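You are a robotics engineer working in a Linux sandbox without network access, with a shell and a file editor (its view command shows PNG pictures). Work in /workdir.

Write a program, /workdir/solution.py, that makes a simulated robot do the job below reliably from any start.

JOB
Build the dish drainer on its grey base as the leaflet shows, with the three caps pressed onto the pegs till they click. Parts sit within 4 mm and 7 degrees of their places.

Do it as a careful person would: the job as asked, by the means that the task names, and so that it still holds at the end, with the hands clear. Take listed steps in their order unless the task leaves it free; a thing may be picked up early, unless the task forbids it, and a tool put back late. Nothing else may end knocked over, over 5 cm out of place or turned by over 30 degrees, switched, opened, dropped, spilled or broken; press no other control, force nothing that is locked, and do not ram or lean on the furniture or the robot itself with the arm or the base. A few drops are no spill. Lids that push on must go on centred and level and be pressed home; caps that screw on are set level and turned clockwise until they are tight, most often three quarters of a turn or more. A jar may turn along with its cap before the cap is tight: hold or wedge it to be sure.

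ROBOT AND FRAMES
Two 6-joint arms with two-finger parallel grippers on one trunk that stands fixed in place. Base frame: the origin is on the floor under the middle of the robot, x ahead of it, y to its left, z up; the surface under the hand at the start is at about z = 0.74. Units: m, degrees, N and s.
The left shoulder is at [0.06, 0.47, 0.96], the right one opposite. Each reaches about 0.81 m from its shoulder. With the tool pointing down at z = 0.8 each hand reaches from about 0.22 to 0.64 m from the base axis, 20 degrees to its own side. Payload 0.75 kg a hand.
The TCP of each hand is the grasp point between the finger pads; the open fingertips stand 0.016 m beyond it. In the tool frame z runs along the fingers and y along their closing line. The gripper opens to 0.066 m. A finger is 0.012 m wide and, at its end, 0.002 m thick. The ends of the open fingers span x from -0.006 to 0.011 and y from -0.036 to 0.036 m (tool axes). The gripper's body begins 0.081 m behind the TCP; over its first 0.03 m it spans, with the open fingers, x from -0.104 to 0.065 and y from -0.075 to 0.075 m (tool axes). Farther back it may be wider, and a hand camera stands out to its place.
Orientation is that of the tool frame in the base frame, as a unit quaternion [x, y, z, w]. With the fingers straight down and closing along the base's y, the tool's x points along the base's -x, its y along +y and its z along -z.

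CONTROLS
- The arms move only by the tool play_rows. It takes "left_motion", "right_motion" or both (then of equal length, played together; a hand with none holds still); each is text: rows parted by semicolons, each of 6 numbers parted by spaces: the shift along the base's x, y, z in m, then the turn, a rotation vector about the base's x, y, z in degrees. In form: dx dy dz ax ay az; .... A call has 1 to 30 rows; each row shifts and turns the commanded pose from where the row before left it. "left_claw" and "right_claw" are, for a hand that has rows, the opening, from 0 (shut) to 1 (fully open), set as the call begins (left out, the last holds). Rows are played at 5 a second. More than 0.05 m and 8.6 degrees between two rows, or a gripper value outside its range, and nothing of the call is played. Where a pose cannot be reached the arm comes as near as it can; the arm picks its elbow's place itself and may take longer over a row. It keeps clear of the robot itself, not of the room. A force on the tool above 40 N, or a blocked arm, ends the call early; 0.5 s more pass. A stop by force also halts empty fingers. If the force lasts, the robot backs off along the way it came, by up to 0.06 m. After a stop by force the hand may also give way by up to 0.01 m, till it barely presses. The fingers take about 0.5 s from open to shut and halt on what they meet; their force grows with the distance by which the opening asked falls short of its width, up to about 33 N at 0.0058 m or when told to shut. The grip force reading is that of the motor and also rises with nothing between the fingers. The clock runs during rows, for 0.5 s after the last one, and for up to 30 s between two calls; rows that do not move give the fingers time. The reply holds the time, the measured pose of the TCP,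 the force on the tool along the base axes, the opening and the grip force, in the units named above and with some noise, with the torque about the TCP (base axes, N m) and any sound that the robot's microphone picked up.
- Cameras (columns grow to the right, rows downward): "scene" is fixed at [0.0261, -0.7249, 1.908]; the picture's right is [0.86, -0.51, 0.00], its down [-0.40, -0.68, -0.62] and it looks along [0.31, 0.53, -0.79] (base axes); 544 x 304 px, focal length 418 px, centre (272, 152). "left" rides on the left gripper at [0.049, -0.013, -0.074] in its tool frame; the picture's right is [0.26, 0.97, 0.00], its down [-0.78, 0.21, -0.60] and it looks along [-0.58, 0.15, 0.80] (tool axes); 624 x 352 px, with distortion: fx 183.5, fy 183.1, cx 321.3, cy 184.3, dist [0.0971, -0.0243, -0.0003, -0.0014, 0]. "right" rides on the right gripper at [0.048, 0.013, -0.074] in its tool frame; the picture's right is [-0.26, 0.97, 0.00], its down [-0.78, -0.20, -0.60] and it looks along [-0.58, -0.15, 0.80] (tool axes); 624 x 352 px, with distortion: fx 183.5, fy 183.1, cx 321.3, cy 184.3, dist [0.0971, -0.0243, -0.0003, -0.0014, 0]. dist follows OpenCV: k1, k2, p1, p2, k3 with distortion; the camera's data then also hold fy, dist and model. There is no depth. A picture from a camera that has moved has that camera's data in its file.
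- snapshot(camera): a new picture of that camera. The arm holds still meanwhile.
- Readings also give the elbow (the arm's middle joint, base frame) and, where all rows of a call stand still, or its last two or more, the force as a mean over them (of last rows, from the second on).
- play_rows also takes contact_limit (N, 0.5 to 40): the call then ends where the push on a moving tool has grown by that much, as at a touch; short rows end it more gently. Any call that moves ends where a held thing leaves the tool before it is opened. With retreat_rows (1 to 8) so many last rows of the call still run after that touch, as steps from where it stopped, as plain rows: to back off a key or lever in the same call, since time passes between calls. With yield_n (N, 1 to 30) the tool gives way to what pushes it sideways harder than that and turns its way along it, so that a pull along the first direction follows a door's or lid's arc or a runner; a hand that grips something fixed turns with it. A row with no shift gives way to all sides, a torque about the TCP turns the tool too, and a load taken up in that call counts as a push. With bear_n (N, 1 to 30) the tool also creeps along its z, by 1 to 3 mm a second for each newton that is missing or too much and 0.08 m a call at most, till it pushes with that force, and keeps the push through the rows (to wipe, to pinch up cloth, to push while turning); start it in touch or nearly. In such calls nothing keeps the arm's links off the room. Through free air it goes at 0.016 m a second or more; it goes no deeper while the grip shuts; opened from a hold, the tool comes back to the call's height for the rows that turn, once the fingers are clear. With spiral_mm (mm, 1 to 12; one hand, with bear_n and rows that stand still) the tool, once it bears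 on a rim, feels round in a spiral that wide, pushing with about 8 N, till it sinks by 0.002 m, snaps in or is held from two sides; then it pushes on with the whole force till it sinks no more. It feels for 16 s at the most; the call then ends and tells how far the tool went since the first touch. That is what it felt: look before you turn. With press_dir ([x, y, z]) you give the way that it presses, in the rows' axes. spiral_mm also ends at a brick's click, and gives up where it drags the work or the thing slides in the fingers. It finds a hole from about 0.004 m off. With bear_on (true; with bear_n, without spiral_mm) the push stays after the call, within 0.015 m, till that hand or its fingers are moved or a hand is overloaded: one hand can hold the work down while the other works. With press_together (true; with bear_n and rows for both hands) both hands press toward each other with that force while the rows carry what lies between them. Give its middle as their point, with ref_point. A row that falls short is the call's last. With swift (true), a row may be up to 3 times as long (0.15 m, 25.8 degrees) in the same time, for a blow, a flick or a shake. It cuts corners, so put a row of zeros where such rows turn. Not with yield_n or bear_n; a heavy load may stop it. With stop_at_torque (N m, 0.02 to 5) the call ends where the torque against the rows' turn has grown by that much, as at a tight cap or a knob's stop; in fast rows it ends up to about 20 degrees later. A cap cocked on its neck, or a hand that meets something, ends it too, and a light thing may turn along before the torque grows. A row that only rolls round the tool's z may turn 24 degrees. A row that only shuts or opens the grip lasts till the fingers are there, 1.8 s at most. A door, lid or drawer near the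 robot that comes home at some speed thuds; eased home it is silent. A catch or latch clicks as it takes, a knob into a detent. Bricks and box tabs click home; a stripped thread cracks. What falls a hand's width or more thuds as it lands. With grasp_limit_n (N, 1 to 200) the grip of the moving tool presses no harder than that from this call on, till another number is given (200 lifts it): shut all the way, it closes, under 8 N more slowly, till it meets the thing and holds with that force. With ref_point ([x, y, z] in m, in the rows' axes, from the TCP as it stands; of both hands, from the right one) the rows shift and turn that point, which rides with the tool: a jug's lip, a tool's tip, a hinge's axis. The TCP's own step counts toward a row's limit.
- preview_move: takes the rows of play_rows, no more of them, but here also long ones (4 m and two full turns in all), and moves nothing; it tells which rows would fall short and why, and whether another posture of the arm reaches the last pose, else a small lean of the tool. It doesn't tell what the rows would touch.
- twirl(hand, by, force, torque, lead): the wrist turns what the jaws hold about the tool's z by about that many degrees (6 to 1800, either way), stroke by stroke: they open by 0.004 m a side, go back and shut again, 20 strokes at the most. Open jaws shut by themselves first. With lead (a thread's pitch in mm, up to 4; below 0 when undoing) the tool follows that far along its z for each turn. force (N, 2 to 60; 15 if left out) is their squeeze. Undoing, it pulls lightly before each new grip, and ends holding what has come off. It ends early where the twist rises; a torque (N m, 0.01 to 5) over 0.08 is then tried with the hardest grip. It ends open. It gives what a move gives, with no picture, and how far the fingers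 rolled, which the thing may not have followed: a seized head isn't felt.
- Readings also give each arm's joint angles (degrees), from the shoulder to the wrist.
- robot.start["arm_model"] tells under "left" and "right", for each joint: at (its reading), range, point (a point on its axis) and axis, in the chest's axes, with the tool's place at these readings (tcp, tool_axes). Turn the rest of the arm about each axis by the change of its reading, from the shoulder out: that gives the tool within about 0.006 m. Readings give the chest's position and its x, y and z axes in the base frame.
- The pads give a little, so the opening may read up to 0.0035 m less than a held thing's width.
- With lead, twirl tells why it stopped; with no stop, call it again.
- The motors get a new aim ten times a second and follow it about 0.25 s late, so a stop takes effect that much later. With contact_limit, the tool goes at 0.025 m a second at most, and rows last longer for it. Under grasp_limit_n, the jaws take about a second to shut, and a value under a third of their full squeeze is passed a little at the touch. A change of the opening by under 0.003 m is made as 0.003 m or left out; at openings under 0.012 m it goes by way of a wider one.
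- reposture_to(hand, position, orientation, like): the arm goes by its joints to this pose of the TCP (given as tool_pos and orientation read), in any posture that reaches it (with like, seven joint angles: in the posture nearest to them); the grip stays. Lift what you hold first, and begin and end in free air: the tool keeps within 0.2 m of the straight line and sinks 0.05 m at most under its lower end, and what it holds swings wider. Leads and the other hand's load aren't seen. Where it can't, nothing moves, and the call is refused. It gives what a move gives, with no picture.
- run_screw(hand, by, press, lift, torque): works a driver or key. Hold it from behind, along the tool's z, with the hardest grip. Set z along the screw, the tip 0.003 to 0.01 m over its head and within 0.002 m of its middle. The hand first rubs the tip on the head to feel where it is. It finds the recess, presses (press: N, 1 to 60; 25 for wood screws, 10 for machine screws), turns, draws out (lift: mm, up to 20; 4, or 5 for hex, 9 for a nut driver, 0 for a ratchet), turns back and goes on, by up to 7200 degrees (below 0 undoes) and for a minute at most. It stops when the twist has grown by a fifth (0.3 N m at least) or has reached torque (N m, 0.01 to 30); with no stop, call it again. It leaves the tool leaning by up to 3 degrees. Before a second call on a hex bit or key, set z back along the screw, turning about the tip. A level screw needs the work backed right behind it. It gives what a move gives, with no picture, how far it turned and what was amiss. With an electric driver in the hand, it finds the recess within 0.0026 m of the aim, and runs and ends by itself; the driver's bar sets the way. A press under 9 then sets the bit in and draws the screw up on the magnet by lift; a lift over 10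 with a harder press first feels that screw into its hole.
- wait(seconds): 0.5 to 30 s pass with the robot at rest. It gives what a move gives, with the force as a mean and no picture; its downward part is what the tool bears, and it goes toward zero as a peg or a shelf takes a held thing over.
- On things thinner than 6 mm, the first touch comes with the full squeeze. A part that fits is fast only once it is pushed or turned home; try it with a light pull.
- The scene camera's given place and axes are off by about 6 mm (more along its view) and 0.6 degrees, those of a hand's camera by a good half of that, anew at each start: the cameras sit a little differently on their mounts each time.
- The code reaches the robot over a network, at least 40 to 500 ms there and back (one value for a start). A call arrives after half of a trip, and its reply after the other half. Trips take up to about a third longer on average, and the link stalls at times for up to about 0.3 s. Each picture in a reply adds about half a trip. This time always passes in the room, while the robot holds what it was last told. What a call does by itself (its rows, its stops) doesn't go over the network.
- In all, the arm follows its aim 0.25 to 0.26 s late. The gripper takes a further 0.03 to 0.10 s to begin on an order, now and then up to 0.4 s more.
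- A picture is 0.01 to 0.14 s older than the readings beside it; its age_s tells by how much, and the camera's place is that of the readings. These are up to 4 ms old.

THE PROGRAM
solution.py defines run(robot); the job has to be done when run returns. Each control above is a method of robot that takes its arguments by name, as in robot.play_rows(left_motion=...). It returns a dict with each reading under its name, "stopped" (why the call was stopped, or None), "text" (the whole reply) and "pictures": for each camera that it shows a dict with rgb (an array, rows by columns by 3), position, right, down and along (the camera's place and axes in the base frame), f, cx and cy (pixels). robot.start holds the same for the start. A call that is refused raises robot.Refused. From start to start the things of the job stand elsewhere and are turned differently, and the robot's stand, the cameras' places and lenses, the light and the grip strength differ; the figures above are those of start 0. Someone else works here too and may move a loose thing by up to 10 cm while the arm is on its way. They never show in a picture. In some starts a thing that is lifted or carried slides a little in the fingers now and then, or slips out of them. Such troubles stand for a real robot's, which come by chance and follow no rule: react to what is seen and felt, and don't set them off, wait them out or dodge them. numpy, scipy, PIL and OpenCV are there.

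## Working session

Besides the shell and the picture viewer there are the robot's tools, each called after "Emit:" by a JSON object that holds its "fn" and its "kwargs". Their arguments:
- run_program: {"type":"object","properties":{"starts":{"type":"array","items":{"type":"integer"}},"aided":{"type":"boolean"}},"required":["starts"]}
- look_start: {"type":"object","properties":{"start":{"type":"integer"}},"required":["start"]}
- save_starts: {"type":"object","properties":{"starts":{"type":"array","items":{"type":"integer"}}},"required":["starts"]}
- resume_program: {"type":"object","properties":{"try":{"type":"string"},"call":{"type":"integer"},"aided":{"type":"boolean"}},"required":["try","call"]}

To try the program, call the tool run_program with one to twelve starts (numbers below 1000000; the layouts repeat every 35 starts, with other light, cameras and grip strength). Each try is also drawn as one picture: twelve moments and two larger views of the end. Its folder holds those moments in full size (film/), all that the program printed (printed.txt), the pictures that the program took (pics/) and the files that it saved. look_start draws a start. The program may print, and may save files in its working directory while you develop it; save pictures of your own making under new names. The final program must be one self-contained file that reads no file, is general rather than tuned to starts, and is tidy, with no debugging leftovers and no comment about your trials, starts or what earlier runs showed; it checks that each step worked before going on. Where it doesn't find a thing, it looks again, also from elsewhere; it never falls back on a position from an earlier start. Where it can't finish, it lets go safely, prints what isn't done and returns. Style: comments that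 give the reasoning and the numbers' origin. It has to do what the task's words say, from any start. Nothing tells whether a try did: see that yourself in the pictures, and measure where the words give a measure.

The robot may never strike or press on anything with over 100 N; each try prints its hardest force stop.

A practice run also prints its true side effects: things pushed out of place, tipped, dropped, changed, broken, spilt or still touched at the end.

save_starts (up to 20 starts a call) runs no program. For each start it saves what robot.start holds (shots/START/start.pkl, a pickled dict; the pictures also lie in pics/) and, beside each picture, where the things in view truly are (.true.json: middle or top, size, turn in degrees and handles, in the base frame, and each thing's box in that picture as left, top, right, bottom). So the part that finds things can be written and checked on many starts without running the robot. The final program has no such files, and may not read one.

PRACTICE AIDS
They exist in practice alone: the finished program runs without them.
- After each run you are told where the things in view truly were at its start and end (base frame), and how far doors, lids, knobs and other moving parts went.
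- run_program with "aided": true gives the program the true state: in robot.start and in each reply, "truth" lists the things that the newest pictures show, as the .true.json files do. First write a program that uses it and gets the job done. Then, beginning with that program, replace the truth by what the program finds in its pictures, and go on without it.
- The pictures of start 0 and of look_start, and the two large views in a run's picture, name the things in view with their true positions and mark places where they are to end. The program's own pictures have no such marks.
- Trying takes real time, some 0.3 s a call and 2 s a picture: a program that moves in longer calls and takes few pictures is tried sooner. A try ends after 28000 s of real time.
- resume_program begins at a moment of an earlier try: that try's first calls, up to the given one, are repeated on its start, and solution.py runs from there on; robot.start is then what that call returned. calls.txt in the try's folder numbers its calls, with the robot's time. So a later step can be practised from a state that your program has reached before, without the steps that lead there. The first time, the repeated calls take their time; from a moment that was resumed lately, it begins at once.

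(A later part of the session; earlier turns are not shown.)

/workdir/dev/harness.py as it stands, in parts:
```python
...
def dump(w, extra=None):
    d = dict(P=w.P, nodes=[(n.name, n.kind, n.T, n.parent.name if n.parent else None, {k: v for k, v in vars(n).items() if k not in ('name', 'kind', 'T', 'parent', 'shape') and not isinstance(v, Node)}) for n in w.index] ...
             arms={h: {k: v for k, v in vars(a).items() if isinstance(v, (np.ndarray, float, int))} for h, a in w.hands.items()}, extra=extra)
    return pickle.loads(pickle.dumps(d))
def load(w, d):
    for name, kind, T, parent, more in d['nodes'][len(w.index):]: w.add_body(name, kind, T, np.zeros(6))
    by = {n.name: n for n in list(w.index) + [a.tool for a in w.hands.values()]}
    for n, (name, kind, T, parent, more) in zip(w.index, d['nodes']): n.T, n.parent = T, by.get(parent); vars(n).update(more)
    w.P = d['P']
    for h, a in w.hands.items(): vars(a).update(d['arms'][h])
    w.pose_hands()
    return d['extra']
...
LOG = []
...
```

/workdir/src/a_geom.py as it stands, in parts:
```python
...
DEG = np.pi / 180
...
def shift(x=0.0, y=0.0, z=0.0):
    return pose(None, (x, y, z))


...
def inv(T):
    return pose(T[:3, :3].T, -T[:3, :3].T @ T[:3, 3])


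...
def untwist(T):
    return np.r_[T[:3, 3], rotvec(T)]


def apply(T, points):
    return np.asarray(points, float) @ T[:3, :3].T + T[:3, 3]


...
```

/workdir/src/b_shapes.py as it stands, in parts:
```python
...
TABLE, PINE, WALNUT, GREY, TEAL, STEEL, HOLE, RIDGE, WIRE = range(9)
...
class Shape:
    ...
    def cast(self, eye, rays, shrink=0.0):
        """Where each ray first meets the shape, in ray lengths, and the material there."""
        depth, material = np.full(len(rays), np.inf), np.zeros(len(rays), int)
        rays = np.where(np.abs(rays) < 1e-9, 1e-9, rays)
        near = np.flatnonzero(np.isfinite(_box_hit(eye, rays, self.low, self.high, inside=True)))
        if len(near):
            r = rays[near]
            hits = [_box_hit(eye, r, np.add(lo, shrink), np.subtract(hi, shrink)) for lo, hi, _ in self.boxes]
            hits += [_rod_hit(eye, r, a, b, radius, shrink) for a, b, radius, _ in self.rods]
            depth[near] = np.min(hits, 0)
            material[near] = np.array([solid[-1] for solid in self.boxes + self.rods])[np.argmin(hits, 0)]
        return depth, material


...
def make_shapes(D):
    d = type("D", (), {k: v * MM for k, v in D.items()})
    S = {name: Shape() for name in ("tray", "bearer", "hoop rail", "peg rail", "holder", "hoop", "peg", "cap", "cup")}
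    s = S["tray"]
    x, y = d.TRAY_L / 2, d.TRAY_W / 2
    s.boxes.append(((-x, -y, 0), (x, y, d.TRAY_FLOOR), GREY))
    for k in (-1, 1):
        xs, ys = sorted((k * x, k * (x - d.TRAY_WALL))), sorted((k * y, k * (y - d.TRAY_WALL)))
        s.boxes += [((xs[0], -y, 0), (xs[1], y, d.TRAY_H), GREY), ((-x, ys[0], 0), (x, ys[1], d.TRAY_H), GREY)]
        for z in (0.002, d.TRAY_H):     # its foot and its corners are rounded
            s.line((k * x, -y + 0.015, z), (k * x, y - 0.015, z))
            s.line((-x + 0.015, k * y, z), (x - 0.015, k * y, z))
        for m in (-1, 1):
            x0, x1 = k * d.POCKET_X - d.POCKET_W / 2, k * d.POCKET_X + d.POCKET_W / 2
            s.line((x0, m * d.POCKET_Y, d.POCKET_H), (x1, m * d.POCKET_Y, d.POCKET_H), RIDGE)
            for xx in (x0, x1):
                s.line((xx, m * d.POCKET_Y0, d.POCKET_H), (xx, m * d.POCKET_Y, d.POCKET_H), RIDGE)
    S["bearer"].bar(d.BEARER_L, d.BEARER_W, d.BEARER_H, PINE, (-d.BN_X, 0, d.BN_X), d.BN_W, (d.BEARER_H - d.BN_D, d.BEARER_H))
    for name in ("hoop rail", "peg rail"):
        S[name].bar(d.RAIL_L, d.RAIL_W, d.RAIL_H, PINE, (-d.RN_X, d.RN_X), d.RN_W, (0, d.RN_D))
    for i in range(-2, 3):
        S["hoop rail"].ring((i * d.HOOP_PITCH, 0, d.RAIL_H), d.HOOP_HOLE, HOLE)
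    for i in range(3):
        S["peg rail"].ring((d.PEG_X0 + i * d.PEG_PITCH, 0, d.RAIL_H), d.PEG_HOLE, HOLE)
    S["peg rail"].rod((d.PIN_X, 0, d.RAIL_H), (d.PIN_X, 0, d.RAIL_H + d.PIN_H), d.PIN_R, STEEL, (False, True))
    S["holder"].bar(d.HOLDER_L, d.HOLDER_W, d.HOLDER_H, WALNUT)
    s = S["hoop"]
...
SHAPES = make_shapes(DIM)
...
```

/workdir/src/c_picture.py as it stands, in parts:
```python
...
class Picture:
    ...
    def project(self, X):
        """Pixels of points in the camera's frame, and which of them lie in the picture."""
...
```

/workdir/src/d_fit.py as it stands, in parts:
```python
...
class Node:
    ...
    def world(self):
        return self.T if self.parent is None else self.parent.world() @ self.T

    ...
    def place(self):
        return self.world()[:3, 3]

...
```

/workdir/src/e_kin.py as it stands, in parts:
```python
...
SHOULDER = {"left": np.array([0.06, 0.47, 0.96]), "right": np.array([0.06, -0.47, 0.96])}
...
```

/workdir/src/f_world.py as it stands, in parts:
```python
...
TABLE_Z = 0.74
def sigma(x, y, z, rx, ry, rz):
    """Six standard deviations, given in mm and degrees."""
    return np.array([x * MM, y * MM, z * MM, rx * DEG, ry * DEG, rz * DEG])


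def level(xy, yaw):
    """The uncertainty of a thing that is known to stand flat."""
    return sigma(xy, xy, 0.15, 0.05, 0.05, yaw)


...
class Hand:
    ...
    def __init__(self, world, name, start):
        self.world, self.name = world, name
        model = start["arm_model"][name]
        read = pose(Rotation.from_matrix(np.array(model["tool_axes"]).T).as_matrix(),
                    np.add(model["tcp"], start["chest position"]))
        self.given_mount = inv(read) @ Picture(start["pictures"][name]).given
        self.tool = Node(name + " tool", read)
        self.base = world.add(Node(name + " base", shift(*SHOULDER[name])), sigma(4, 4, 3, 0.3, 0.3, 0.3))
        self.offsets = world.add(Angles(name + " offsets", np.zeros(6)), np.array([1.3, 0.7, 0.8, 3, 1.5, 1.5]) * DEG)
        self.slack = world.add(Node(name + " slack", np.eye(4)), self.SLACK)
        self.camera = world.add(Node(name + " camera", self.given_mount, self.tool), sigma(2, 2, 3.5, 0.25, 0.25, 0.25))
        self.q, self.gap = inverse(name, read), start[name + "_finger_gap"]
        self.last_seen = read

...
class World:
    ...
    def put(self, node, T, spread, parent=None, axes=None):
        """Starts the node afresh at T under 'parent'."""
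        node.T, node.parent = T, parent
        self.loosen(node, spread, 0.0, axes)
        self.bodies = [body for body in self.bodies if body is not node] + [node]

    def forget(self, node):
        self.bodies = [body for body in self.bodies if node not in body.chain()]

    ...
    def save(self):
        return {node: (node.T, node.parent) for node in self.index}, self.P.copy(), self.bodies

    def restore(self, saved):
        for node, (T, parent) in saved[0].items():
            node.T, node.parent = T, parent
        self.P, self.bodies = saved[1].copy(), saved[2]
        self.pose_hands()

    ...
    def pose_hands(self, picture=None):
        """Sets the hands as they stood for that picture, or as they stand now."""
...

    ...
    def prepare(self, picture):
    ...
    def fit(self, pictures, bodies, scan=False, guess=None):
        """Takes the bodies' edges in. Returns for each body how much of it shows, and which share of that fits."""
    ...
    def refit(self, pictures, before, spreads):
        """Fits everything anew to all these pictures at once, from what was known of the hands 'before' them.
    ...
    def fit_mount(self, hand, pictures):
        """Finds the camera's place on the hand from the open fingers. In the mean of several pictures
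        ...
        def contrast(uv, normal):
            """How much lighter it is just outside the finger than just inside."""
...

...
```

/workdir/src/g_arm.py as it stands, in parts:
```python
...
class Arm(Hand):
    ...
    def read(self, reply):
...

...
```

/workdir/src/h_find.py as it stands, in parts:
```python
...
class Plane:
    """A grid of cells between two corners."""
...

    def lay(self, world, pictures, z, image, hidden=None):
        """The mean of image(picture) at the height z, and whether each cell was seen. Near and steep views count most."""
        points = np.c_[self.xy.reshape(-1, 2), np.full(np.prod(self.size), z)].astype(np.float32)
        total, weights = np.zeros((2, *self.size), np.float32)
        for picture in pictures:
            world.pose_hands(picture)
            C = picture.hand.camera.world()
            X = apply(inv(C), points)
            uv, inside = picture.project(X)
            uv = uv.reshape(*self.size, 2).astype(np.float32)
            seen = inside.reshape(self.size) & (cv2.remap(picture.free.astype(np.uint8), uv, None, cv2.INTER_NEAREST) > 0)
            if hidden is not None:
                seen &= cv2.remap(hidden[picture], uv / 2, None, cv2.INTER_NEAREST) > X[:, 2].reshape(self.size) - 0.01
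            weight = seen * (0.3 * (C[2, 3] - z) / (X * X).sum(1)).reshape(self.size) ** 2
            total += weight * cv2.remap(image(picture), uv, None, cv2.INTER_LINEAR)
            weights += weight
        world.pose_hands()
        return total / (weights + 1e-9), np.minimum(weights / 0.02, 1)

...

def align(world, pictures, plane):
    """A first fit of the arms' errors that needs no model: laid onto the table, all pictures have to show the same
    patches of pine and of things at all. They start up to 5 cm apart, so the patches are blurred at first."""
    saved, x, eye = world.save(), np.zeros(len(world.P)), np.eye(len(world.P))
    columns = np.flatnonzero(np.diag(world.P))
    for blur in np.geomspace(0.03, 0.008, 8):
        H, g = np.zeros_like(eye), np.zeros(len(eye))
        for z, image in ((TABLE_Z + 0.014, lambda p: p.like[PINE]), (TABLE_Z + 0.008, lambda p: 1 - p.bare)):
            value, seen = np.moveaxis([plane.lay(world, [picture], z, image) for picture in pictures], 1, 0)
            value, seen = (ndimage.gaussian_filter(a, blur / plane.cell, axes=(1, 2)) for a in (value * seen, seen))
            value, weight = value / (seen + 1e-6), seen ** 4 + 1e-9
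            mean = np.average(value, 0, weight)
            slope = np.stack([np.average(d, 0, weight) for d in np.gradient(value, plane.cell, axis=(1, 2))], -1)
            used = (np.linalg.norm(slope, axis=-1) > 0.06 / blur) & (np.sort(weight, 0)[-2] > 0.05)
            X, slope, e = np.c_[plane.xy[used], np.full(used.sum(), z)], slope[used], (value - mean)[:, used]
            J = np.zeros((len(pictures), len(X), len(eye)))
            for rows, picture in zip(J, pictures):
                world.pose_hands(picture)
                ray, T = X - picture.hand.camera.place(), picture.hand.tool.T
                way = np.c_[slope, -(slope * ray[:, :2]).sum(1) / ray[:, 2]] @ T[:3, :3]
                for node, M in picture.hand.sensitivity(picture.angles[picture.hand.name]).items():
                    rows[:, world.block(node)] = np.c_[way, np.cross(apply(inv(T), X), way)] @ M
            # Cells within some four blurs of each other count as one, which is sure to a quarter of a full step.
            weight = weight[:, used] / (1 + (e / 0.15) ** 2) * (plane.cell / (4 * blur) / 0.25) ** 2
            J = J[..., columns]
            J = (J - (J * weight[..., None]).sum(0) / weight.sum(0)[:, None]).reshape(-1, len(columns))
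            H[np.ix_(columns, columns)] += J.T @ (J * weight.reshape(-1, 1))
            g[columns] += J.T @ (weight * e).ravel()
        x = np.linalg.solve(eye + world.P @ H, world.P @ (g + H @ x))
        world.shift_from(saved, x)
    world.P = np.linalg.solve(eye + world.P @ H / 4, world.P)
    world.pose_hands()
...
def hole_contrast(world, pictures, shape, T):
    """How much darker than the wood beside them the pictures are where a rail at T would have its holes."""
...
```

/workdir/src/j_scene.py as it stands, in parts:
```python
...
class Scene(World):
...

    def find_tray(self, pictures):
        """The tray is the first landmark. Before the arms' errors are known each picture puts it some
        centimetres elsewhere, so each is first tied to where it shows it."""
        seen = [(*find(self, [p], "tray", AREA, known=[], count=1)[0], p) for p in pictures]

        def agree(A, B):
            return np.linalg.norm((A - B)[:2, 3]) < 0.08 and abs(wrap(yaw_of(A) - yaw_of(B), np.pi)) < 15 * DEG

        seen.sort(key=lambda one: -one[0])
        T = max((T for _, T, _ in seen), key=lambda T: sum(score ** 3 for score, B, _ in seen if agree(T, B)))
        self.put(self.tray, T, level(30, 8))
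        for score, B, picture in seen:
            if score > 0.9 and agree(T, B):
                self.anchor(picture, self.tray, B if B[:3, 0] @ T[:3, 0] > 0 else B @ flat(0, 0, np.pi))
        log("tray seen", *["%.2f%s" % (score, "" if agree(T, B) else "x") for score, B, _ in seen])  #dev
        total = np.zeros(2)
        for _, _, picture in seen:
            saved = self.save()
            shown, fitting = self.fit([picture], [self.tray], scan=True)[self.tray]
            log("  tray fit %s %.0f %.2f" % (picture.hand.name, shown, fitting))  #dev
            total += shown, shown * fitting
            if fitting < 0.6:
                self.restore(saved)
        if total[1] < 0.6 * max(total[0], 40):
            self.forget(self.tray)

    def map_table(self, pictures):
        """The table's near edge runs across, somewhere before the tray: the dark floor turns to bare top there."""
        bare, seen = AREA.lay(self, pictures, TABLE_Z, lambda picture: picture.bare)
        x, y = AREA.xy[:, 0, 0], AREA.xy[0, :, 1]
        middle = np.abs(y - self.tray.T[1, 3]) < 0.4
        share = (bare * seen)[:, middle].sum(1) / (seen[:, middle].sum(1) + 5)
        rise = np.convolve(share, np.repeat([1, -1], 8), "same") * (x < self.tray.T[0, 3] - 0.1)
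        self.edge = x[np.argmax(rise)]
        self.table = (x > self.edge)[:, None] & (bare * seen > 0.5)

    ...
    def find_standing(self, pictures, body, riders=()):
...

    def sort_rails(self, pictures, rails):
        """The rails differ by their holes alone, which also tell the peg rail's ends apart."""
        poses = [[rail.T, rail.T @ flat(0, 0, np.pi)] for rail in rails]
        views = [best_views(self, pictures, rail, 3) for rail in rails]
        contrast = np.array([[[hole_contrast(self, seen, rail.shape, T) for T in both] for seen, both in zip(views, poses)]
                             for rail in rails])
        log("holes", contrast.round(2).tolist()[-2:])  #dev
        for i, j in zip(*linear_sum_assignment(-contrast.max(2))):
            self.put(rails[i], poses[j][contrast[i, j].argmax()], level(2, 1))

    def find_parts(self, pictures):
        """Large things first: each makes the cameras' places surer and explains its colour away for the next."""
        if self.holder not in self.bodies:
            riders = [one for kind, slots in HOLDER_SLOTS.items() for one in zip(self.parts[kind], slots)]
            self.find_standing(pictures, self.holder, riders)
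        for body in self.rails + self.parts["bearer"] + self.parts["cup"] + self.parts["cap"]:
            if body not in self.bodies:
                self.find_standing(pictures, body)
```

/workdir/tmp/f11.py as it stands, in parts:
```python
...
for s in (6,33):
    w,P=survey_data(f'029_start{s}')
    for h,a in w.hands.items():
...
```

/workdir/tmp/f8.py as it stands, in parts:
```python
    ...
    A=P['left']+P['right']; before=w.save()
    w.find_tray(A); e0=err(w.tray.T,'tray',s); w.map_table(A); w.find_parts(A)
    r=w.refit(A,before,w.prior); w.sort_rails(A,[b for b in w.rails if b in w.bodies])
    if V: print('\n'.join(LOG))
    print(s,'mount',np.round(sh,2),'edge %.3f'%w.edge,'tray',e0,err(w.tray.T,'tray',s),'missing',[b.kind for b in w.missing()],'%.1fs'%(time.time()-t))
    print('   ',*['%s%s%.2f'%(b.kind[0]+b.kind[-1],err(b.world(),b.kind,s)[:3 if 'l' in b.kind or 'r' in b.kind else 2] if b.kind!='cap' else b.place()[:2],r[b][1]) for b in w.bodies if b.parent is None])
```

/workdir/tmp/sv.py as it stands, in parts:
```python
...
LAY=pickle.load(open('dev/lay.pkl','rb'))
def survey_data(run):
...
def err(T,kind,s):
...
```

View /workdir/tmp/v.png

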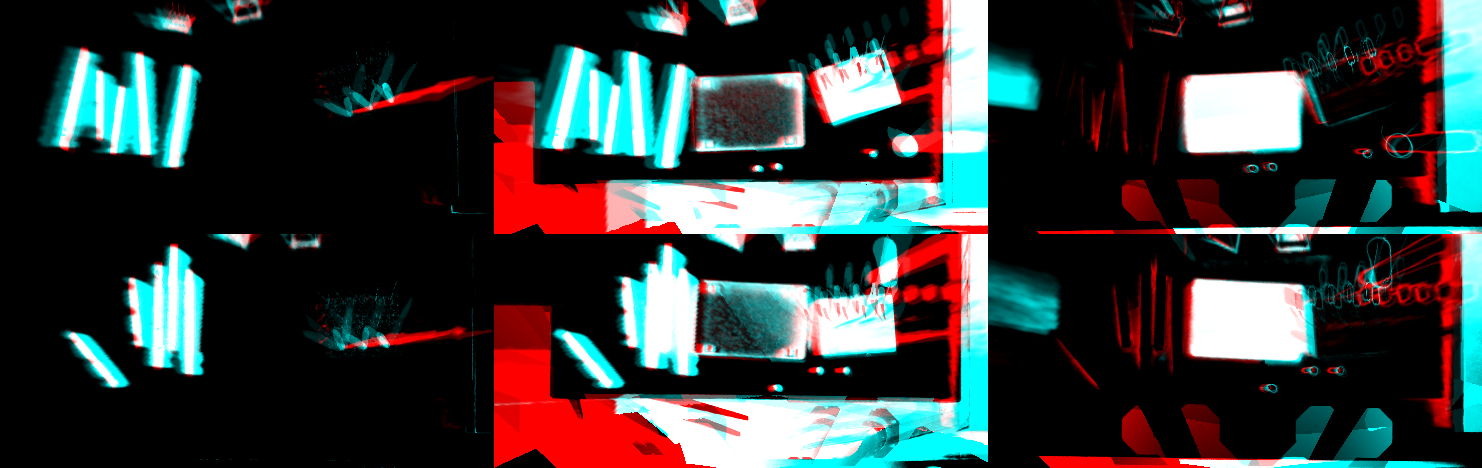

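```bash
cd /workdir && python3 - <<'EOF'
p='src/h_find.py'; s=open(p).read()
s=s.replace('''((TABLE_Z + 0.014, lambda p: p.like[PINE]), (TABLE_Z + 0.008, lambda p: 1 - p.bare)):''','''CHANNELS:''')
s=s.replace('''value / (seen + 1e-6), seen ** 4 + 1e-9''','''value / (seen + 1e-6), seen ** 4 + 1e-9''')
s=s.replace("np.minimum(weights / 0.02, 1)","np.minimum(weights / enough, 1)").replace("z, image, hidden=None):","z, image, hidden=None, enough=0.02):")
s=s.replace("plane.lay(world, [picture], z, image) for","plane.lay(world, [picture], z, image, None, ENOUGH) for").replace("/ 0.25) ** 2","/ SURE) ** 2").replace("seen ** 4 + 1e-9","seen ** POW + 1e-9").replace("np.geomspace(0.03, 0.008, 8)","BLURS").replace("[-2] > 0.05","[-2] > 0.01")
s=s.replace("def align(","""CHANNELS = ((0.754, lambda p: p.like[PINE]), (0.752, lambda p: p.like[GREY]), (0.748, lambda p: 1 - p.bare))
ENOUGH, SURE, POW, BLURS = 0.02, 0.25, 4, np.geomspace(0.03, 0.008, 8)


def align(""")
open(p,'w').write(s)
EOF
cat > tmp/f12.py <<'EOF'
from sv import *
import replay
D={}
for s in (23,3,8,34,33,32,6,27):
    w,P=survey_data(f'029_start{s}')
    for h,a in w.hands.items():
        w.fit_mount(a,P[h])
        for p in P[h]: w.pose_hands(p); w.prepare(p)
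    A=P['left']+P['right']; before=w.save(); align(w,A,Plane((.15,-.7),(.85,.8),.006)); w.P=before[1].copy()*.3
    n={}
    for k,T in LAY[s]:
        if k=='cap': continue
        w.put(w.parts[k][n.setdefault(k,0)],T,level(.5,.2) if k!='holder' else level(2,1)); n[k]+=1
    w.fit(P['left'][1:4],w.bodies,scan=True); w.fit(P['right'][1:4],w.bodies,scan=True)
    sp=lambda b: level(.5,.2) if b.kind not in('holder','hoop','peg') else sigma(2,2,.3,1,1,1)
    w.refit(A,before,sp); r=w.refit(A,before,sp)
    C=[]
    for p in A: w.pose_hands(p); C.append(p.hand.camera.world())
    D[s]=C
    print(s,*['%s%.2f'%(b.kind[0],r[b][1]) for b in w.bodies if b.kind not in('hoop','peg')],*[(a.offsets.T/DEG).round(1) for a in w.hands.values()],*[(untwist(shift(*-SHOULDER[h])@a.base.T)*U).round(1) for h,a in w.hands.items()])
pickle.dump(D,open('tmp/truecal.pkl','wb'))
EOF
cd tmp; export OMP_NUM_THREADS=1; python3 f12.py
```

```text
23 t0.83 b0.92 b0.82 h0.92 h0.88 p0.87 c0.76 h0.91 [-1.2 -0.2  0.   3.9  1.6  0.3] [-0.8 -0.3  0.2  2.4 -2.9  3.1] [ 4.7 -2.1  0.6  0.2  0.3 -0.1] [-8.3 -1.  -0.1  0.   0.2 -0. ]
3 t0.81 b0.86 b0.91 h0.88 h0.87 p0.91 c0.57 h0.83 [-1.5  0.5  0.1  4.7 -0.   0.7] [ 1.3 -0.2  0.6 -4.  -0.2  0.7] [ 1.  -2.5  3.1  0.1 -0.2 -0.1] [ 2.8  2.3  0.1 -0.3 -0.2  0.1]
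8 t0.82 b0.88 b0.93 h0.81 h0.75 p0.87 c0.60 h0.83 [-0.7  0.2  0.2  2.1  0.1 -0.7] [ 0.2 -0.  -0.1 -0.4  2.   0.7] [ 2.1 -0.5  0.5  0.1 -0.3 -0. ] [ 5.3 -0.7  0.8  0.   0.1  0. ]
34 t0.85 b0.85 b0.95 h0.80 h0.92 p0.83 c0.55 h0.88 [ 0.4  0.1  0.1 -1.  -1.2 -4.6] [-0.7  0.2  0.   2.4  1.9 -0.2] [-3.1  1.1  0.8 -0.1 -0.1  0. ] [ 6.3 -2.4  0.7  0.3 -0.2 -0. ]
33 t0.86 b0.94 b0.90 h0.91 h0.83 p0.87 c0.88 h0.90 [-1.6 -0.3 -0.2  5.3 -3.6 -3.9] [-0.4  0.3  0.1  1.  -0.7  5.3] [-12.5  -3.4  -1.2   0.2   0.2  -0.1] [-1.6 -0.6  0.6 -0.  -0.4 -0. ]
32 t0.83 b0.94 b0.93 h0.88 h0.83 p0.89 c0.77 h0.91 [-1.1  0.1 -0.   4.1  0.4 -3.3] [-0.1 -0.1 -0.2  0.2  3.2 -2.1] [ 1.3 -3.4  1.7  0.3 -0.1 -0.1] [10.1  0.6 -2.2  0.1  0.1 -0. ]
6 t0.90 b0.94 b0.92 h0.95 h0.84 p0.93 c0.68 h0.94 [ 0.1 -0.1  0.4 -0.2  0.7  3. ] [ 0.7 -0.1 -0.3 -1.8 -1.6 -1.5] [ 4.2  0.3  0.4  0.1 -0.2  0. ] [-7.3 -0.3 -0.2 -0.1  0.2  0. ]
27 t0.90 b0.90 b0.92 h0.83 h0.84 p0.87 c0.69 h0.87 [ 0.5 -0.3 -0.  -2.  -0.5 -2.4] [ 0.  -0.3 -0.2  0.   1.  -0.2] [-2.9  2.5 -0.2 -0.1  0.2  0. ] [ 0.7 -0.7 -0.   0.1  0.5  0. ]
```

```bash
cd /workdir && sed -i 's/sigma(4, 4, 3, 0.3, 0.3, 0.3))/sigma(7, 4, 3, 0.3, 0.3, 0.3))/; s/np.array(\[1.3, 0.7, 0.8, 3, 1.5, 1.5\])/np.array([1.2, 0.6, 0.6, 3, 2, 2.8])/' src/f_world.py && cat > tmp/f13.py <<'EOF'
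from sv import *
import replay
D=pickle.load(open('tmp/truecal.pkl','rb')); S={}
for s in D:
    w,P=survey_data(f'029_start{s}')
    for h,a in w.hands.items():
        w.fit_mount(a,P[h])
        for p in P[h]: w.pose_hands(p); w.prepare(p)
    S[s]=(w,P['left']+P['right'],w.save())
def disp(w,A,C):
    out=[]
    for p,Ct in zip(A,C):
        w.pose_hands(p); Ce=p.hand.camera.world()
        X=np.array([(x,y,.75) for x in np.arange(.3,.66,.05) for y in np.arange(-.5,.6,.05)]); r=X-Ct[:3,3]
        uv,ins=p.project(apply(inv(Ct),X)); ins&=-r[:,2]/np.linalg.norm(r,axis=1)>.7
        r=(r[ins]@Ct[:3,:3])@Ce[:3,:3].T; Y=Ce[:3,3]+r*((.75-Ce[2,3])/r[:,2:]); out.append(np.c_[X[ins][:,:2],(Y-X[ins])[:,:2]])
    o=np.vstack(out); M=np.vstack([np.c_[np.ones(len(o)),0*o[:,0],-o[:,1]],np.c_[0*o[:,0],np.ones(len(o)),o[:,0]]]); d=np.r_[o[:,2],o[:,3]]
    res=d-M@np.linalg.lstsq(M,d,rcond=None)[0]
    return np.sqrt(2*np.mean(res**2))*1000
print('before',[round(disp(w,A,D[s])) for s,(w,A,b) in S.items()])
PI,GR,NB,WA,TE=(0.754,lambda p:p.like[PINE]),(0.752,lambda p:p.like[GREY]),(0.748,lambda p:1-p.bare),(0.757,lambda p:p.like[WALNUT]),(.749,lambda p:p.like[TEAL])
for tag,ch,en,su,pw,bl in (('a',(PI,GR,NB),.02,.25,4,8),('b',(PI,GR,NB),.3,.12,2,8),('c',(PI,GR),.3,.12,2,8),('d',(PI,GR,NB),.6,.06,2,8),('e',(PI,GR),.6,.06,2,8),('f',(PI,GR),.15,.1,4,8)):
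    replay.CHANNELS,replay.ENOUGH,replay.SURE,replay.POW,replay.BLURS=ch,en,su,pw,np.geomspace(.03,.007,bl); out=[]
    for s,(w,A,b) in S.items():
        w.restore(b); align(w,A,Plane((.15,-.7),(.8,.8),.007)); out.append(disp(w,A,D[s]))
    print(tag,np.round(out,1))
EOF
cd tmp; export OMP_NUM_THREADS=1; python3 f13.py
```

```text
before [23, 32, 16, 19, 26, 26, 14, 13]
a [3.1 4.1 3.2 3.4 3.2 3.3 3.8 3.2]
b [6.3 3.7 3.4 3.7 6.6 3.7 4.6 2.7]
c [9.3 3.9 4.3 4.1 9.9 7.9 7.3 2.5]
d [7.2 3.8 3.3 3.9 9.7 4.3 4.8 2.7]
e [11.5  3.6  5.   3.5 14.   9.3  7.9  4.2]
f [8.3 3.2 6.8 5.5 5.9 3.5 6.4 5.7]
```

```bash
cd /workdir && python3 - <<'EOF'
p='src/h_find.py'; s=open(p).read()
a=s.index("CHANNELS = "); b=s.index("def align(")
s=s[:a]+s[b:]
s=s.replace("for z, image in CHANNELS:","for height, image in ((0.014, lambda p: p.like[PINE]), (0.012, lambda p: p.like[GREY]), (0.008, lambda p: 1 - p.bare)):\n            z = TABLE_Z + height")
s=s.replace("np.minimum(weights / enough, 1)","np.minimum(weights / 0.02, 1)").replace("z, image, hidden=None, enough=0.02):","z, image, hidden=None):")
s=s.replace(", None, ENOUGH)",")").replace("/ SURE)","/ 0.25)").replace("** POW","** 4").replace("BLURS","np.geomspace(0.03, 0.007, 8)")
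s=s.replace("patches of pine and of things at all","patches of pine, of grey and of things at all")
open(p,'w').write(s)
p='src/j_scene.py'; s=open(p).read()
a=s.index("    def find_tray("); b=s.index("    def map_table(")
s=s[:a]+s[b:]
s=s.replace('''        if self.holder not in self.bodies:
            riders''','''        if self.tray not in self.bodies and not self.find_standing(pictures, self.tray):
            return
        self.map_table(pictures)
        if self.holder not in self.bodies:
            riders''')
open(p,'w').write(s)
p='tmp/f8.py'; s=open(p).read()
s=s.replace("w.find_tray(A); e0=err(w.tray.T,'tray',s); w.map_table(A); w.find_parts(A)","align(w,A,Plane((.15,-.7),(.8,.8),.007)); w.find_parts(A); e0=err(w.tray.T,'tray',s)")
open(p,'w').write(s)
EOF
cd tmp; export OMP_NUM_THREADS=1; python3 f8.py 33 | grep -v holes > o1.txt & python3 f8.py > o2.txt; wait; cat o1.txt o2.txt
```

```text
confirm tray [0.6  0.06 0.74]: 108 0.59 colour 0.97
confirm tray [0.61 0.04 0.74]: 111 0.87 colour 1.00
confirm holder [ 0.59 -0.27  0.74]: 330 0.20 colour 0.11
confirm holder [ 0.6  -0.27  0.74]: 330 0.87 colour 0.98
confirm hoop rail [0.62 0.34 0.74]: 97 0.57 colour 0.99
confirm hoop rail [0.61 0.34 0.74]: 97 0.59 colour 0.98
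confirm hoop rail [0.67 0.3  0.74]: 121 0.95 colour 0.99
confirm hoop rail [0.63 0.34 0.74]: 97 0.52 colour 0.99
confirm hoop rail [0.62 0.34 0.74]: 98 0.59 colour 0.98
confirm hoop rail [0.6  0.25 0.74]: 141 0.92 colour 1.00
confirm peg rail [0.62 0.34 0.74]: 85 0.87 colour 0.99
confirm bearer [0.49 0.53 0.74]: 94 0.89 colour 1.00
confirm bearer [0.64 0.41 0.74]: 99 0.92 colour 0.99
33 mount [1.   0.98] edge 0.376 tray [21.9  4.1 -0.3] [18.3  2.5 -0.5] missing ['cap', 'cap', 'cap', 'cup'] 24.1s
    ty[18.3  2.5 -0.5]0.87 hr[17.7  3.6 -0.3]0.91 br[19.2  4.2  0.1]0.91 br[18.6  3.3 -0. ]0.94 hl[18.6  3.9 -0.4]0.83 hl[18.6  3.6 -0.3]0.91 pl[18.6  3.8  0.4]0.86
23 mount [1. 1.] edge 0.364 tray [ 2.2 11.7  0.8] [ 1.7 10.8  0.7] missing ['cap', 'cap', 'cap', 'cup'] 23.3s
    ty[ 1.7 10.8  0.7]0.83 hr[ 6.2 11.1  1. ]0.90 br[-7.7 10.7  1.7]0.80 br[-6.7 10.3  1. ]0.91 hl[-0.3  8.2  1.3]0.91 hl[-3.1 11.7  1.2]0.89 pl[-4.6 10.9  1.1]0.87
3 mount [0.52 1.  ] edge 0.223 tray [ 5.2  2.4 -0.5] [ 2.7  1.9 -0.1] missing ['cap', 'cap', 'cap', 'cup'] 24.1s
    ty[ 2.7  1.9 -0.1]0.80 hr[4.  3.  0.4]0.82 br[0.9 3.2 0.5]0.93 br[1.6 2.9 0.3]0.88 hl[2.  3.1 0.1]0.86 hl[1.8 3.2 0.4]0.88 pl[1.1 3.4 0. ]0.91
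8 mount [1. 1.] edge 0.211 tray [-9.4  1.   0.8] [-8.7  0.8  0.6] missing ['cap', 'cap', 'cap', 'cup'] 26.1s
    ty[-8.7  0.8  0.6]0.81 hr[-8.2 -0.3  0. ]0.82 br[-9.3  0.5  0.2]0.92 br[-8.8  0.5  0.4]0.90 hl[-8.6  0.5  0.3]0.81 hl[-8.9  1.3  0.5]0.75 pl[-8.6  1.1 -0.1]0.86
34 mount [1. 1.] edge 0.181 tray [ 0.3 -0.6 -0.2] [ 0.  -1.  -0.3] missing ['cap', 'cap', 'cap', 'cup'] 28.3s
    ty[ 0.  -1.  -0.3]0.85 hr[-1.3 -1.  -0.1]0.87 br[ 1.4  0.3 -0.4]0.96 br[ 1.3  0.1 -0.2]0.85 hl[0.5 0.5 0.1]0.80 hl[ 1.3 -0.3  0.2]0.92 pl[  13.1    0.2 -179.9]0.51
33 mount [1.   0.98] edge 0.376 tray [21.9  4.1 -0.3] [18.3  2.5 -0.5] missing ['cap', 'cap', 'cap', 'cup'] 26.8s
    ty[18.3  2.5 -0.5]0.87 hr[17.7  3.6 -0.3]0.91 br[19.2  4.2  0.1]0.91 br[18.6  3.3 -0. ]0.94 hl[18.6  3.9 -0.4]0.83 hl[18.6  3.6 -0.3]0.91 pl[18.6  3.8  0.4]0.86
32 mount [1.   0.98] edge 0.181 tray [ 3.2 -8.2 -0.1] [ 0.5 -5.9 -0.5] missing ['cap', 'cap', 'cap', 'cup'] 26.9s
    ty[ 0.5 -5.9 -0.5]0.83 hr[-4.1 -5.9 -1.2]0.91 br[ 6.4 -7.5 -1. ]0.92 br[ 4.9 -4.9 -1.1]0.93 hl[ 2.5 -5.3 -1. ]0.88 hl[ 3.3 -6.1 -1. ]0.82 pl[ 3.7 -5.8 -0.7]0.89
6 mount [1. 1.] edge 0.325 tray [7.7 8.3 0.7] [5.5 6.9 0.5] missing ['cap', 'cap', 'cap', 'cup'] 25.9s
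    ty[5.5 6.9 0.5]0.89 hr[9.9 8.2 0.3]0.94 br[-0.3  7.6  0.7]0.92 br[0.4 6.5 0.4]0.92 hl[2.2 7.6 0.6]0.86 hl[1.7 7.5 0.4]0.95 pl[-1.6  7.9  1.3]0.93
27 mount [1. 1.] edge 0.223 tray [ 3.9  2.3 -0. ] [ 2.7  0.6 -0.2] missing ['cap', 'cap', 'cap', 'cup'] 23.8s
    ty[ 2.7  0.6 -0.2]0.91 hr[3.  0.5 0.5]0.86 br[ 2.   1.  -0.2]0.94 br[ 1.9  1.5 -0.5]0.90 hl[2.9 1.2 0. ]0.84 hl[3.1 1.3 0.3]0.83 pl[2.9 1.7 0.3]0.67/workdir/src/h_find.py:91: RuntimeWarning: invalid value encountered in scalar add
  return cells, np.r_[(middle - half) * CELL, (hits[0].mean() + hits[1].mean()) / 2]
/workdir/src/h_find.py:91: RuntimeWarning: invalid value encountered in scalar add
  return cells, np.r_[(middle - half) * CELL, (hits[0].mean() + hits[1].mean()) / 2]
/workdir/src/c_picture.py:28: RuntimeWarning: invalid value encountered in divide
  x, y = X[:, 0] / z, X[:, 1] / z
/workdir/src/h_find.py:31: RuntimeWarning: invalid value encountered in divide
  weight = seen * (0.3 * (C[2, 3] - z) / (X * X).sum(1)).reshape(self.size) ** 2
/workdir/src/c_picture.py:28: RuntimeWarning: invalid value encountered in divide
  x, y = X[:, 0] / z, X[:, 1] / z
/workdir/src/h_find.py:31: RuntimeWarning: invalid value encountered in divide
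  weight = seen * (0.3 * (C[2, 3] - z) / (X * X).sum(1)).reshape(self.size) ** 2
```

```bash
cd /workdir && python3 - <<'EOF'
p='src/b_shapes.py'; s=open(p).read()
s=s.replace('''            material[near] = np.array([solid[-1] for solid in self.boxes + self.rods])[np.argmin(hits, 0)]
        return depth, material''','''            material[near] = np.array([solid[-1] for solid in self.boxes + self.rods])[np.argmin(hits, 0)]
        return depth, material * np.isfinite(depth)''')
s=s.replace('("tray", "bearer", "hoop rail",','("tray", "bearer", "rail", "hoop rail",').replace('for name in ("hoop rail", "peg rail"):','for name in ("rail", "hoop rail", "peg rail"):')
open(p,'w').write(s)
p='src/j_scene.py'; s=open(p).read()
s=s.replace("hole_contrast(self, seen, rail.shape, T)","hole_contrast(self, seen, SHAPES[rail.kind], T)")
s=s.replace('''            self.put(rails[i], poses[j][contrast[i, j].argmax()], level(2, 1))
''','''            self.put(rails[i], poses[j][contrast[i, j].argmax()], level(2, 1))
            rails[i].shape = SHAPES[rails[i].kind]
''')
s=s.replace('''        for body in self.rails + self.parts["bearer"] + self.parts["cup"] + self.parts["cap"]:
            if body not in self.bodies:
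                self.find_standing(pictures, body)
''','''        rails = [rail for rail in self.rails if rail not in self.bodies]
        for rail in rails:
            rail.shape = SHAPES["rail"]
        for body in rails + self.parts["bearer"] + self.parts["cup"] + self.parts["cap"]:
            if body not in self.bodies:
                self.find_standing(pictures, body)
        if rails and all(rail in self.bodies for rail in rails):
            self.sort_rails(pictures, rails)
        else:
            for rail in rails:
                self.forget(rail)
''')
s=s.replace("contrast.round(2).tolist()[-2:]","str(contrast[-2:].astype(float).round(2).tolist())")
open(p,'w').write(s)
p='tmp/f8.py'; s=open(p).read()
s=s.replace("; w.sort_rails(A,[b for b in w.rails if b in w.bodies])","").replace("b.place()[:2],","b.place()[:2].round(2),").replace("if V: print('\\n'.join(LOG))","print('\\n'.join(l for l in LOG if V or 'holes' in l))")
open(p,'w').write(s)
EOF
cd tmp; export OMP_NUM_THREADS=1; python3 f8.py 33 27 > o1.txt & python3 f8.py > o2.txt; wait; cat o1.txt o2.txt
```

```text
confirm tray [0.6  0.06 0.74]: 108 0.59 colour 0.97
confirm tray [0.61 0.04 0.74]: 111 0.87 colour 1.00
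confirm holder [ 0.59 -0.27  0.74]: 330 0.20 colour 0.11
confirm holder [ 0.6  -0.27  0.74]: 330 0.87 colour 0.98
confirm hoop rail [0.62 0.34 0.74]: 63 0.78 colour 0.98
confirm hoop rail [0.69 0.3  0.74]: 81 0.63 colour 0.98
confirm hoop rail [0.67 0.3  0.74]: 75 0.83 colour 0.99
confirm peg rail [0.6  0.25 0.74]: 91 0.90 colour 1.00
confirm bearer [0.49 0.53 0.74]: 94 0.87 colour 1.00
confirm bearer [0.63 0.41 0.74]: 99 0.91 colour 1.00
confirm cup [ 0.74 -0.36  0.74]: 39 0.23 colour 0.81
confirm cup [ 0.8  -0.36  0.74]: 39 0.24 colour 0.79
confirm cup [ 0.76 -0.36  0.74]: 41 0.81 colour 0.94
confirm cap [ 0.46 -0.24  0.74]: 26 0.85 colour 0.97
confirm cap [ 0.46 -0.16  0.74]: 26 0.92 colour 0.93
confirm cap [ 0.41 -0.03  0.74]: 26 0.93 colour 1.00
holes [[[-0.01, -0.01], [0.25, 0.25], [0.28, 0.28]], [[0.26, -0.09], [0.06, 0.02], [0.06, 0.07]]]
33 mount [1.   0.98] edge 0.376 tray [16.5  4.8 -0.2] [14.4  3.7 -0.4] missing [] 23.7s
    ty[14.4  3.7 -0.4]0.87 hr[14.8  4.6 -0.1]0.91 br[13.8  5.   0.3]0.91 br[13.5  4.6  0.2]0.94 cp[15.1  4.6]0.88 cp[ 0.46 -0.24]0.96 cp[ 0.46 -0.16]0.96 cp[ 0.41 -0.03]0.99 hl[14.1  5.  -0.2]0.91 hl[13.9  5.1 -0.1]0.84 pl[13.8  5.1  0.6]0.86
confirm tray [0.45 0.14 0.74]: 122 0.89 colour 1.00
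confirm holder [ 0.45 -0.18  0.74]: 312 0.20 colour 0.09
confirm holder [ 0.45 -0.18  0.74]: 287 0.86 colour 0.96
confirm hoop rail [0.5  0.5  0.74]: 76 0.83 colour 0.99
confirm hoop rail [0.43 0.42 0.74]: 78 0.90 colour 1.00
confirm peg rail [0.43 0.34 0.74]: 80 0.80 colour 1.00
confirm bearer [0.43 0.59 0.74]: 88 0.85 colour 1.00
confirm bearer [0.37 0.65 0.74]: 41 0.86 colour 1.00
confirm cup [ 0.35 -0.37  0.74]: 51 0.48 colour 0.95
confirm cup [ 0.35 -0.37  0.74]: 50 0.53 colour 0.97
confirm cap [ 0.28 -0.16  0.74]: 25 0.94 colour 1.00
confirm cap [ 0.29 -0.1   0.74]: 27 0.90 colour 1.00
confirm cap [0.27 0.04 0.74]: 30 0.91 colour 1.00
holes [[[0.01, 0.01], [0.28, 0.28], [0.27, 0.27]], [[-0.09, 0.27], [0.05, 0.08], [0.05, 0.06]]]
27 mount [1. 1.] edge 0.223 tray [ 4.9  0.2 -0. ] [ 4.  -0.9 -0.3] missing [] 24.3s
    ty[ 4.  -0.9 -0.3]0.90 hr[ 3.8 -0.9  0.4]0.86 br[ 3.9 -0.3 -0.3]0.94 br[ 3.9  0.2 -0.6]0.89 cp[4.1 0.1]0.70 cp[ 0.28 -0.16]0.98 cp[ 0.29 -0.1 ]0.95 cp[0.27 0.04]0.99 hl[ 4.8 -0.2  0.2]0.85 hl[ 4.5 -0.2 -0.1]0.83 pl[4.6 0.2 0.2]0.87
holes [[[0.01, 0.01], [0.23, 0.23], [0.28, 0.28]], [[0.27, -0.09], [0.01, 0.04], [0.05, 0.05]]]
23 mount [1. 1.] edge 0.364 tray [ 4.6 13.7  0.9] [ 4.5 12.1  0.8] missing [] 23.9s
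    ty[ 4.5 12.1  0.8]0.83 hr[ 9.4 12.4  1.1]0.91 br[-5.6 12.   1.8]0.81 br[-4.6 11.6  1.1]0.92 cp[9.2 9.6]0.79 cp[ 0.43 -0.06]0.99 cp[ 0.48 -0.08]0.98 cp[ 0.49 -0.33]0.90 hl[2.4 9.2 1.4]0.88 hl[-0.7 13.1  1.3]0.91 pl[-2.4 12.2  1.2]0.87
holes [[[-0.03, -0.03], [0.26, 0.26], [0.27, 0.27]], [[0.26, -0.09], [0.05, 0.03], [0.04, 0.05]]]
3 mount [0.52 1.  ] edge 0.223 tray [ 7.4  2.  -0.4] [ 4.8  1.7 -0.1] missing [] 24.9s
    ty[ 4.8  1.7 -0.1]0.81 hr[6.2 2.8 0.4]0.82 br[2.7 3.1 0.5]0.92 br[3.5 2.8 0.3]0.89 cp[7.3 3.7]0.56 cp[ 0.39 -0.27]0.87 cp[ 0.29 -0.45]0.70 cp[ 0.55 -0.09]0.96 hl[3.8 3.1 0.5]0.88 hl[3.9 2.9 0.2]0.86 pl[3.1 3.2 0.1]0.91
holes [[[-0.0, -0.0], [0.26, 0.26], [0.27, 0.27]], [[0.27, -0.09], [0.0, 0.06], [0.07, 0.05]]]
8 mount [1. 1.] edge 0.211 tray [-8.6  0.5  0.8] [-8.1  0.7  0.5] missing [] 23.3s
    ty[-8.1  0.7  0.5]0.82 hr[-7.7 -0.7 -0. ]0.82 br[-8.2  0.2  0.1]0.92 br[-7.8  0.3  0.3]0.90 cp[-8.4  0.3]0.59 cp[ 0.35 -0.16]0.91 cp[ 0.33 -0.36]0.76 cp[ 0.59 -0.1 ]0.96 hl[-7.8  0.3  0.2]0.76 hl[-8.2  1.   0.4]0.81 pl[-7.7  0.9 -0.2]0.87
holes [[[0.28, 0.28], [0.28, 0.28], [0.02, 0.02]], [[0.04, 0.05], [0.03, 0.02], [-0.09, 0.27]]]
34 mount [1. 1.] edge 0.181 tray [ 2.8 -1.1 -0.2] [ 2.7 -1.1 -0.3] missing [] 23.7s
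    ty[ 2.7 -1.1 -0.3]0.85 hr[ 1.4 -1.3 -0.1]0.87 br[ 3.9 -0.1 -0.2]0.85 br[ 4.   0.1 -0.4]0.96 cp[1.5 0.7]0.58 cp[ 0.35 -0.17]0.98 cp[ 0.22 -0.46]1.00 cp[ 0.32 -0.34]0.97 hl[3.1 0.3 0.1]0.80 hl[ 3.9 -0.4  0.3]0.93 pl[3.7 0.  0.1]0.82
holes [[[-0.01, -0.01], [0.25, 0.25], [0.28, 0.28]], [[0.26, -0.09], [0.06, 0.02], [0.06, 0.07]]]
33 mount [1.   0.98] edge 0.376 tray [16.5  4.8 -0.2] [14.4  3.7 -0.4] missing [] 25.0s
    ty[14.4  3.7 -0.4]0.87 hr[14.8  4.6 -0.1]0.91 br[13.8  5.   0.3]0.91 br[13.5  4.6  0.2]0.94 cp[15.1  4.6]0.88 cp[ 0.46 -0.24]0.96 cp[ 0.46 -0.16]0.96 cp[ 0.41 -0.03]0.99 hl[14.1  5.  -0.2]0.91 hl[13.9  5.1 -0.1]0.84 pl[13.8  5.1  0.6]0.86
holes [[[0.28, 0.28], [0.27, 0.27], [-0.03, -0.03]], [[0.01, 0.07], [0.07, 0.06], [0.26, -0.09]]]
32 mount [1.   0.98] edge 0.181 tray [ 0.8 -7.4 -0.5] [-0.  -6.8 -0.6] missing [] 24.7s
    ty[-0.  -6.8 -0.6]0.83 hr[-5.3 -7.  -1.3]0.91 br[ 6.9 -8.6 -1.1]0.92 br[ 5.2 -5.6 -1.3]0.94 cp[-9.5 -9.8]0.78 cp[ 0.22 -0.1 ]1.00 cp[ 0.58 -0.26]1.00 cp[ 0.41 -0.41]0.99 hl[ 2.3 -6.2 -1.2]0.88 hl[ 3.3 -7.  -1.2]0.82 pl[ 3.8 -6.7 -0.8]0.89
holes [[[0.27, 0.27], [0.28, 0.28], [0.01, 0.01]], [[0.02, 0.02], [0.05, 0.03], [0.27, -0.09]]]
6 mount [1. 1.] edge 0.325 tray [8.5 9.1 0.8] [6.6 8.2 0.6] missing [] 23.2s
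    ty[6.6 8.2 0.6]0.90 hr[11.6  9.5  0.4]0.94 br[-0.1  9.   0.9]0.92 br[0.7 7.8 0.5]0.93 cp[13.1  7.4]0.70 cp[0.36 0.03]0.98 cp[ 0.37 -0.03]1.00 cp[ 0.41 -0.32]0.94 hl[2.8 8.8 0.8]0.95 hl[2.1 8.8 0.5]0.85 pl[-1.5  9.3  1.4]0.93
holes [[[0.01, 0.01], [0.28, 0.28], [0.27, 0.27]], [[-0.09, 0.27], [0.05, 0.08], [0.05, 0.06]]]
27 mount [1. 1.] edge 0.223 tray [ 4.9  0.2 -0. ] [ 4.  -0.9 -0.3] missing [] 22.9s
    ty[ 4.  -0.9 -0.3]0.90 hr[ 3.8 -0.9  0.4]0.86 br[ 3.9 -0.3 -0.3]0.94 br[ 3.9  0.2 -0.6]0.89 cp[4.1 0.1]0.70 cp[ 0.28 -0.16]0.98 cp[ 0.29 -0.1 ]0.95 cp[0.27 0.04]0.99 hl[ 4.8 -0.2  0.2]0.85 hl[ 4.5 -0.2 -0.1]0.83 pl[4.6 0.2 0.2]0.87
```

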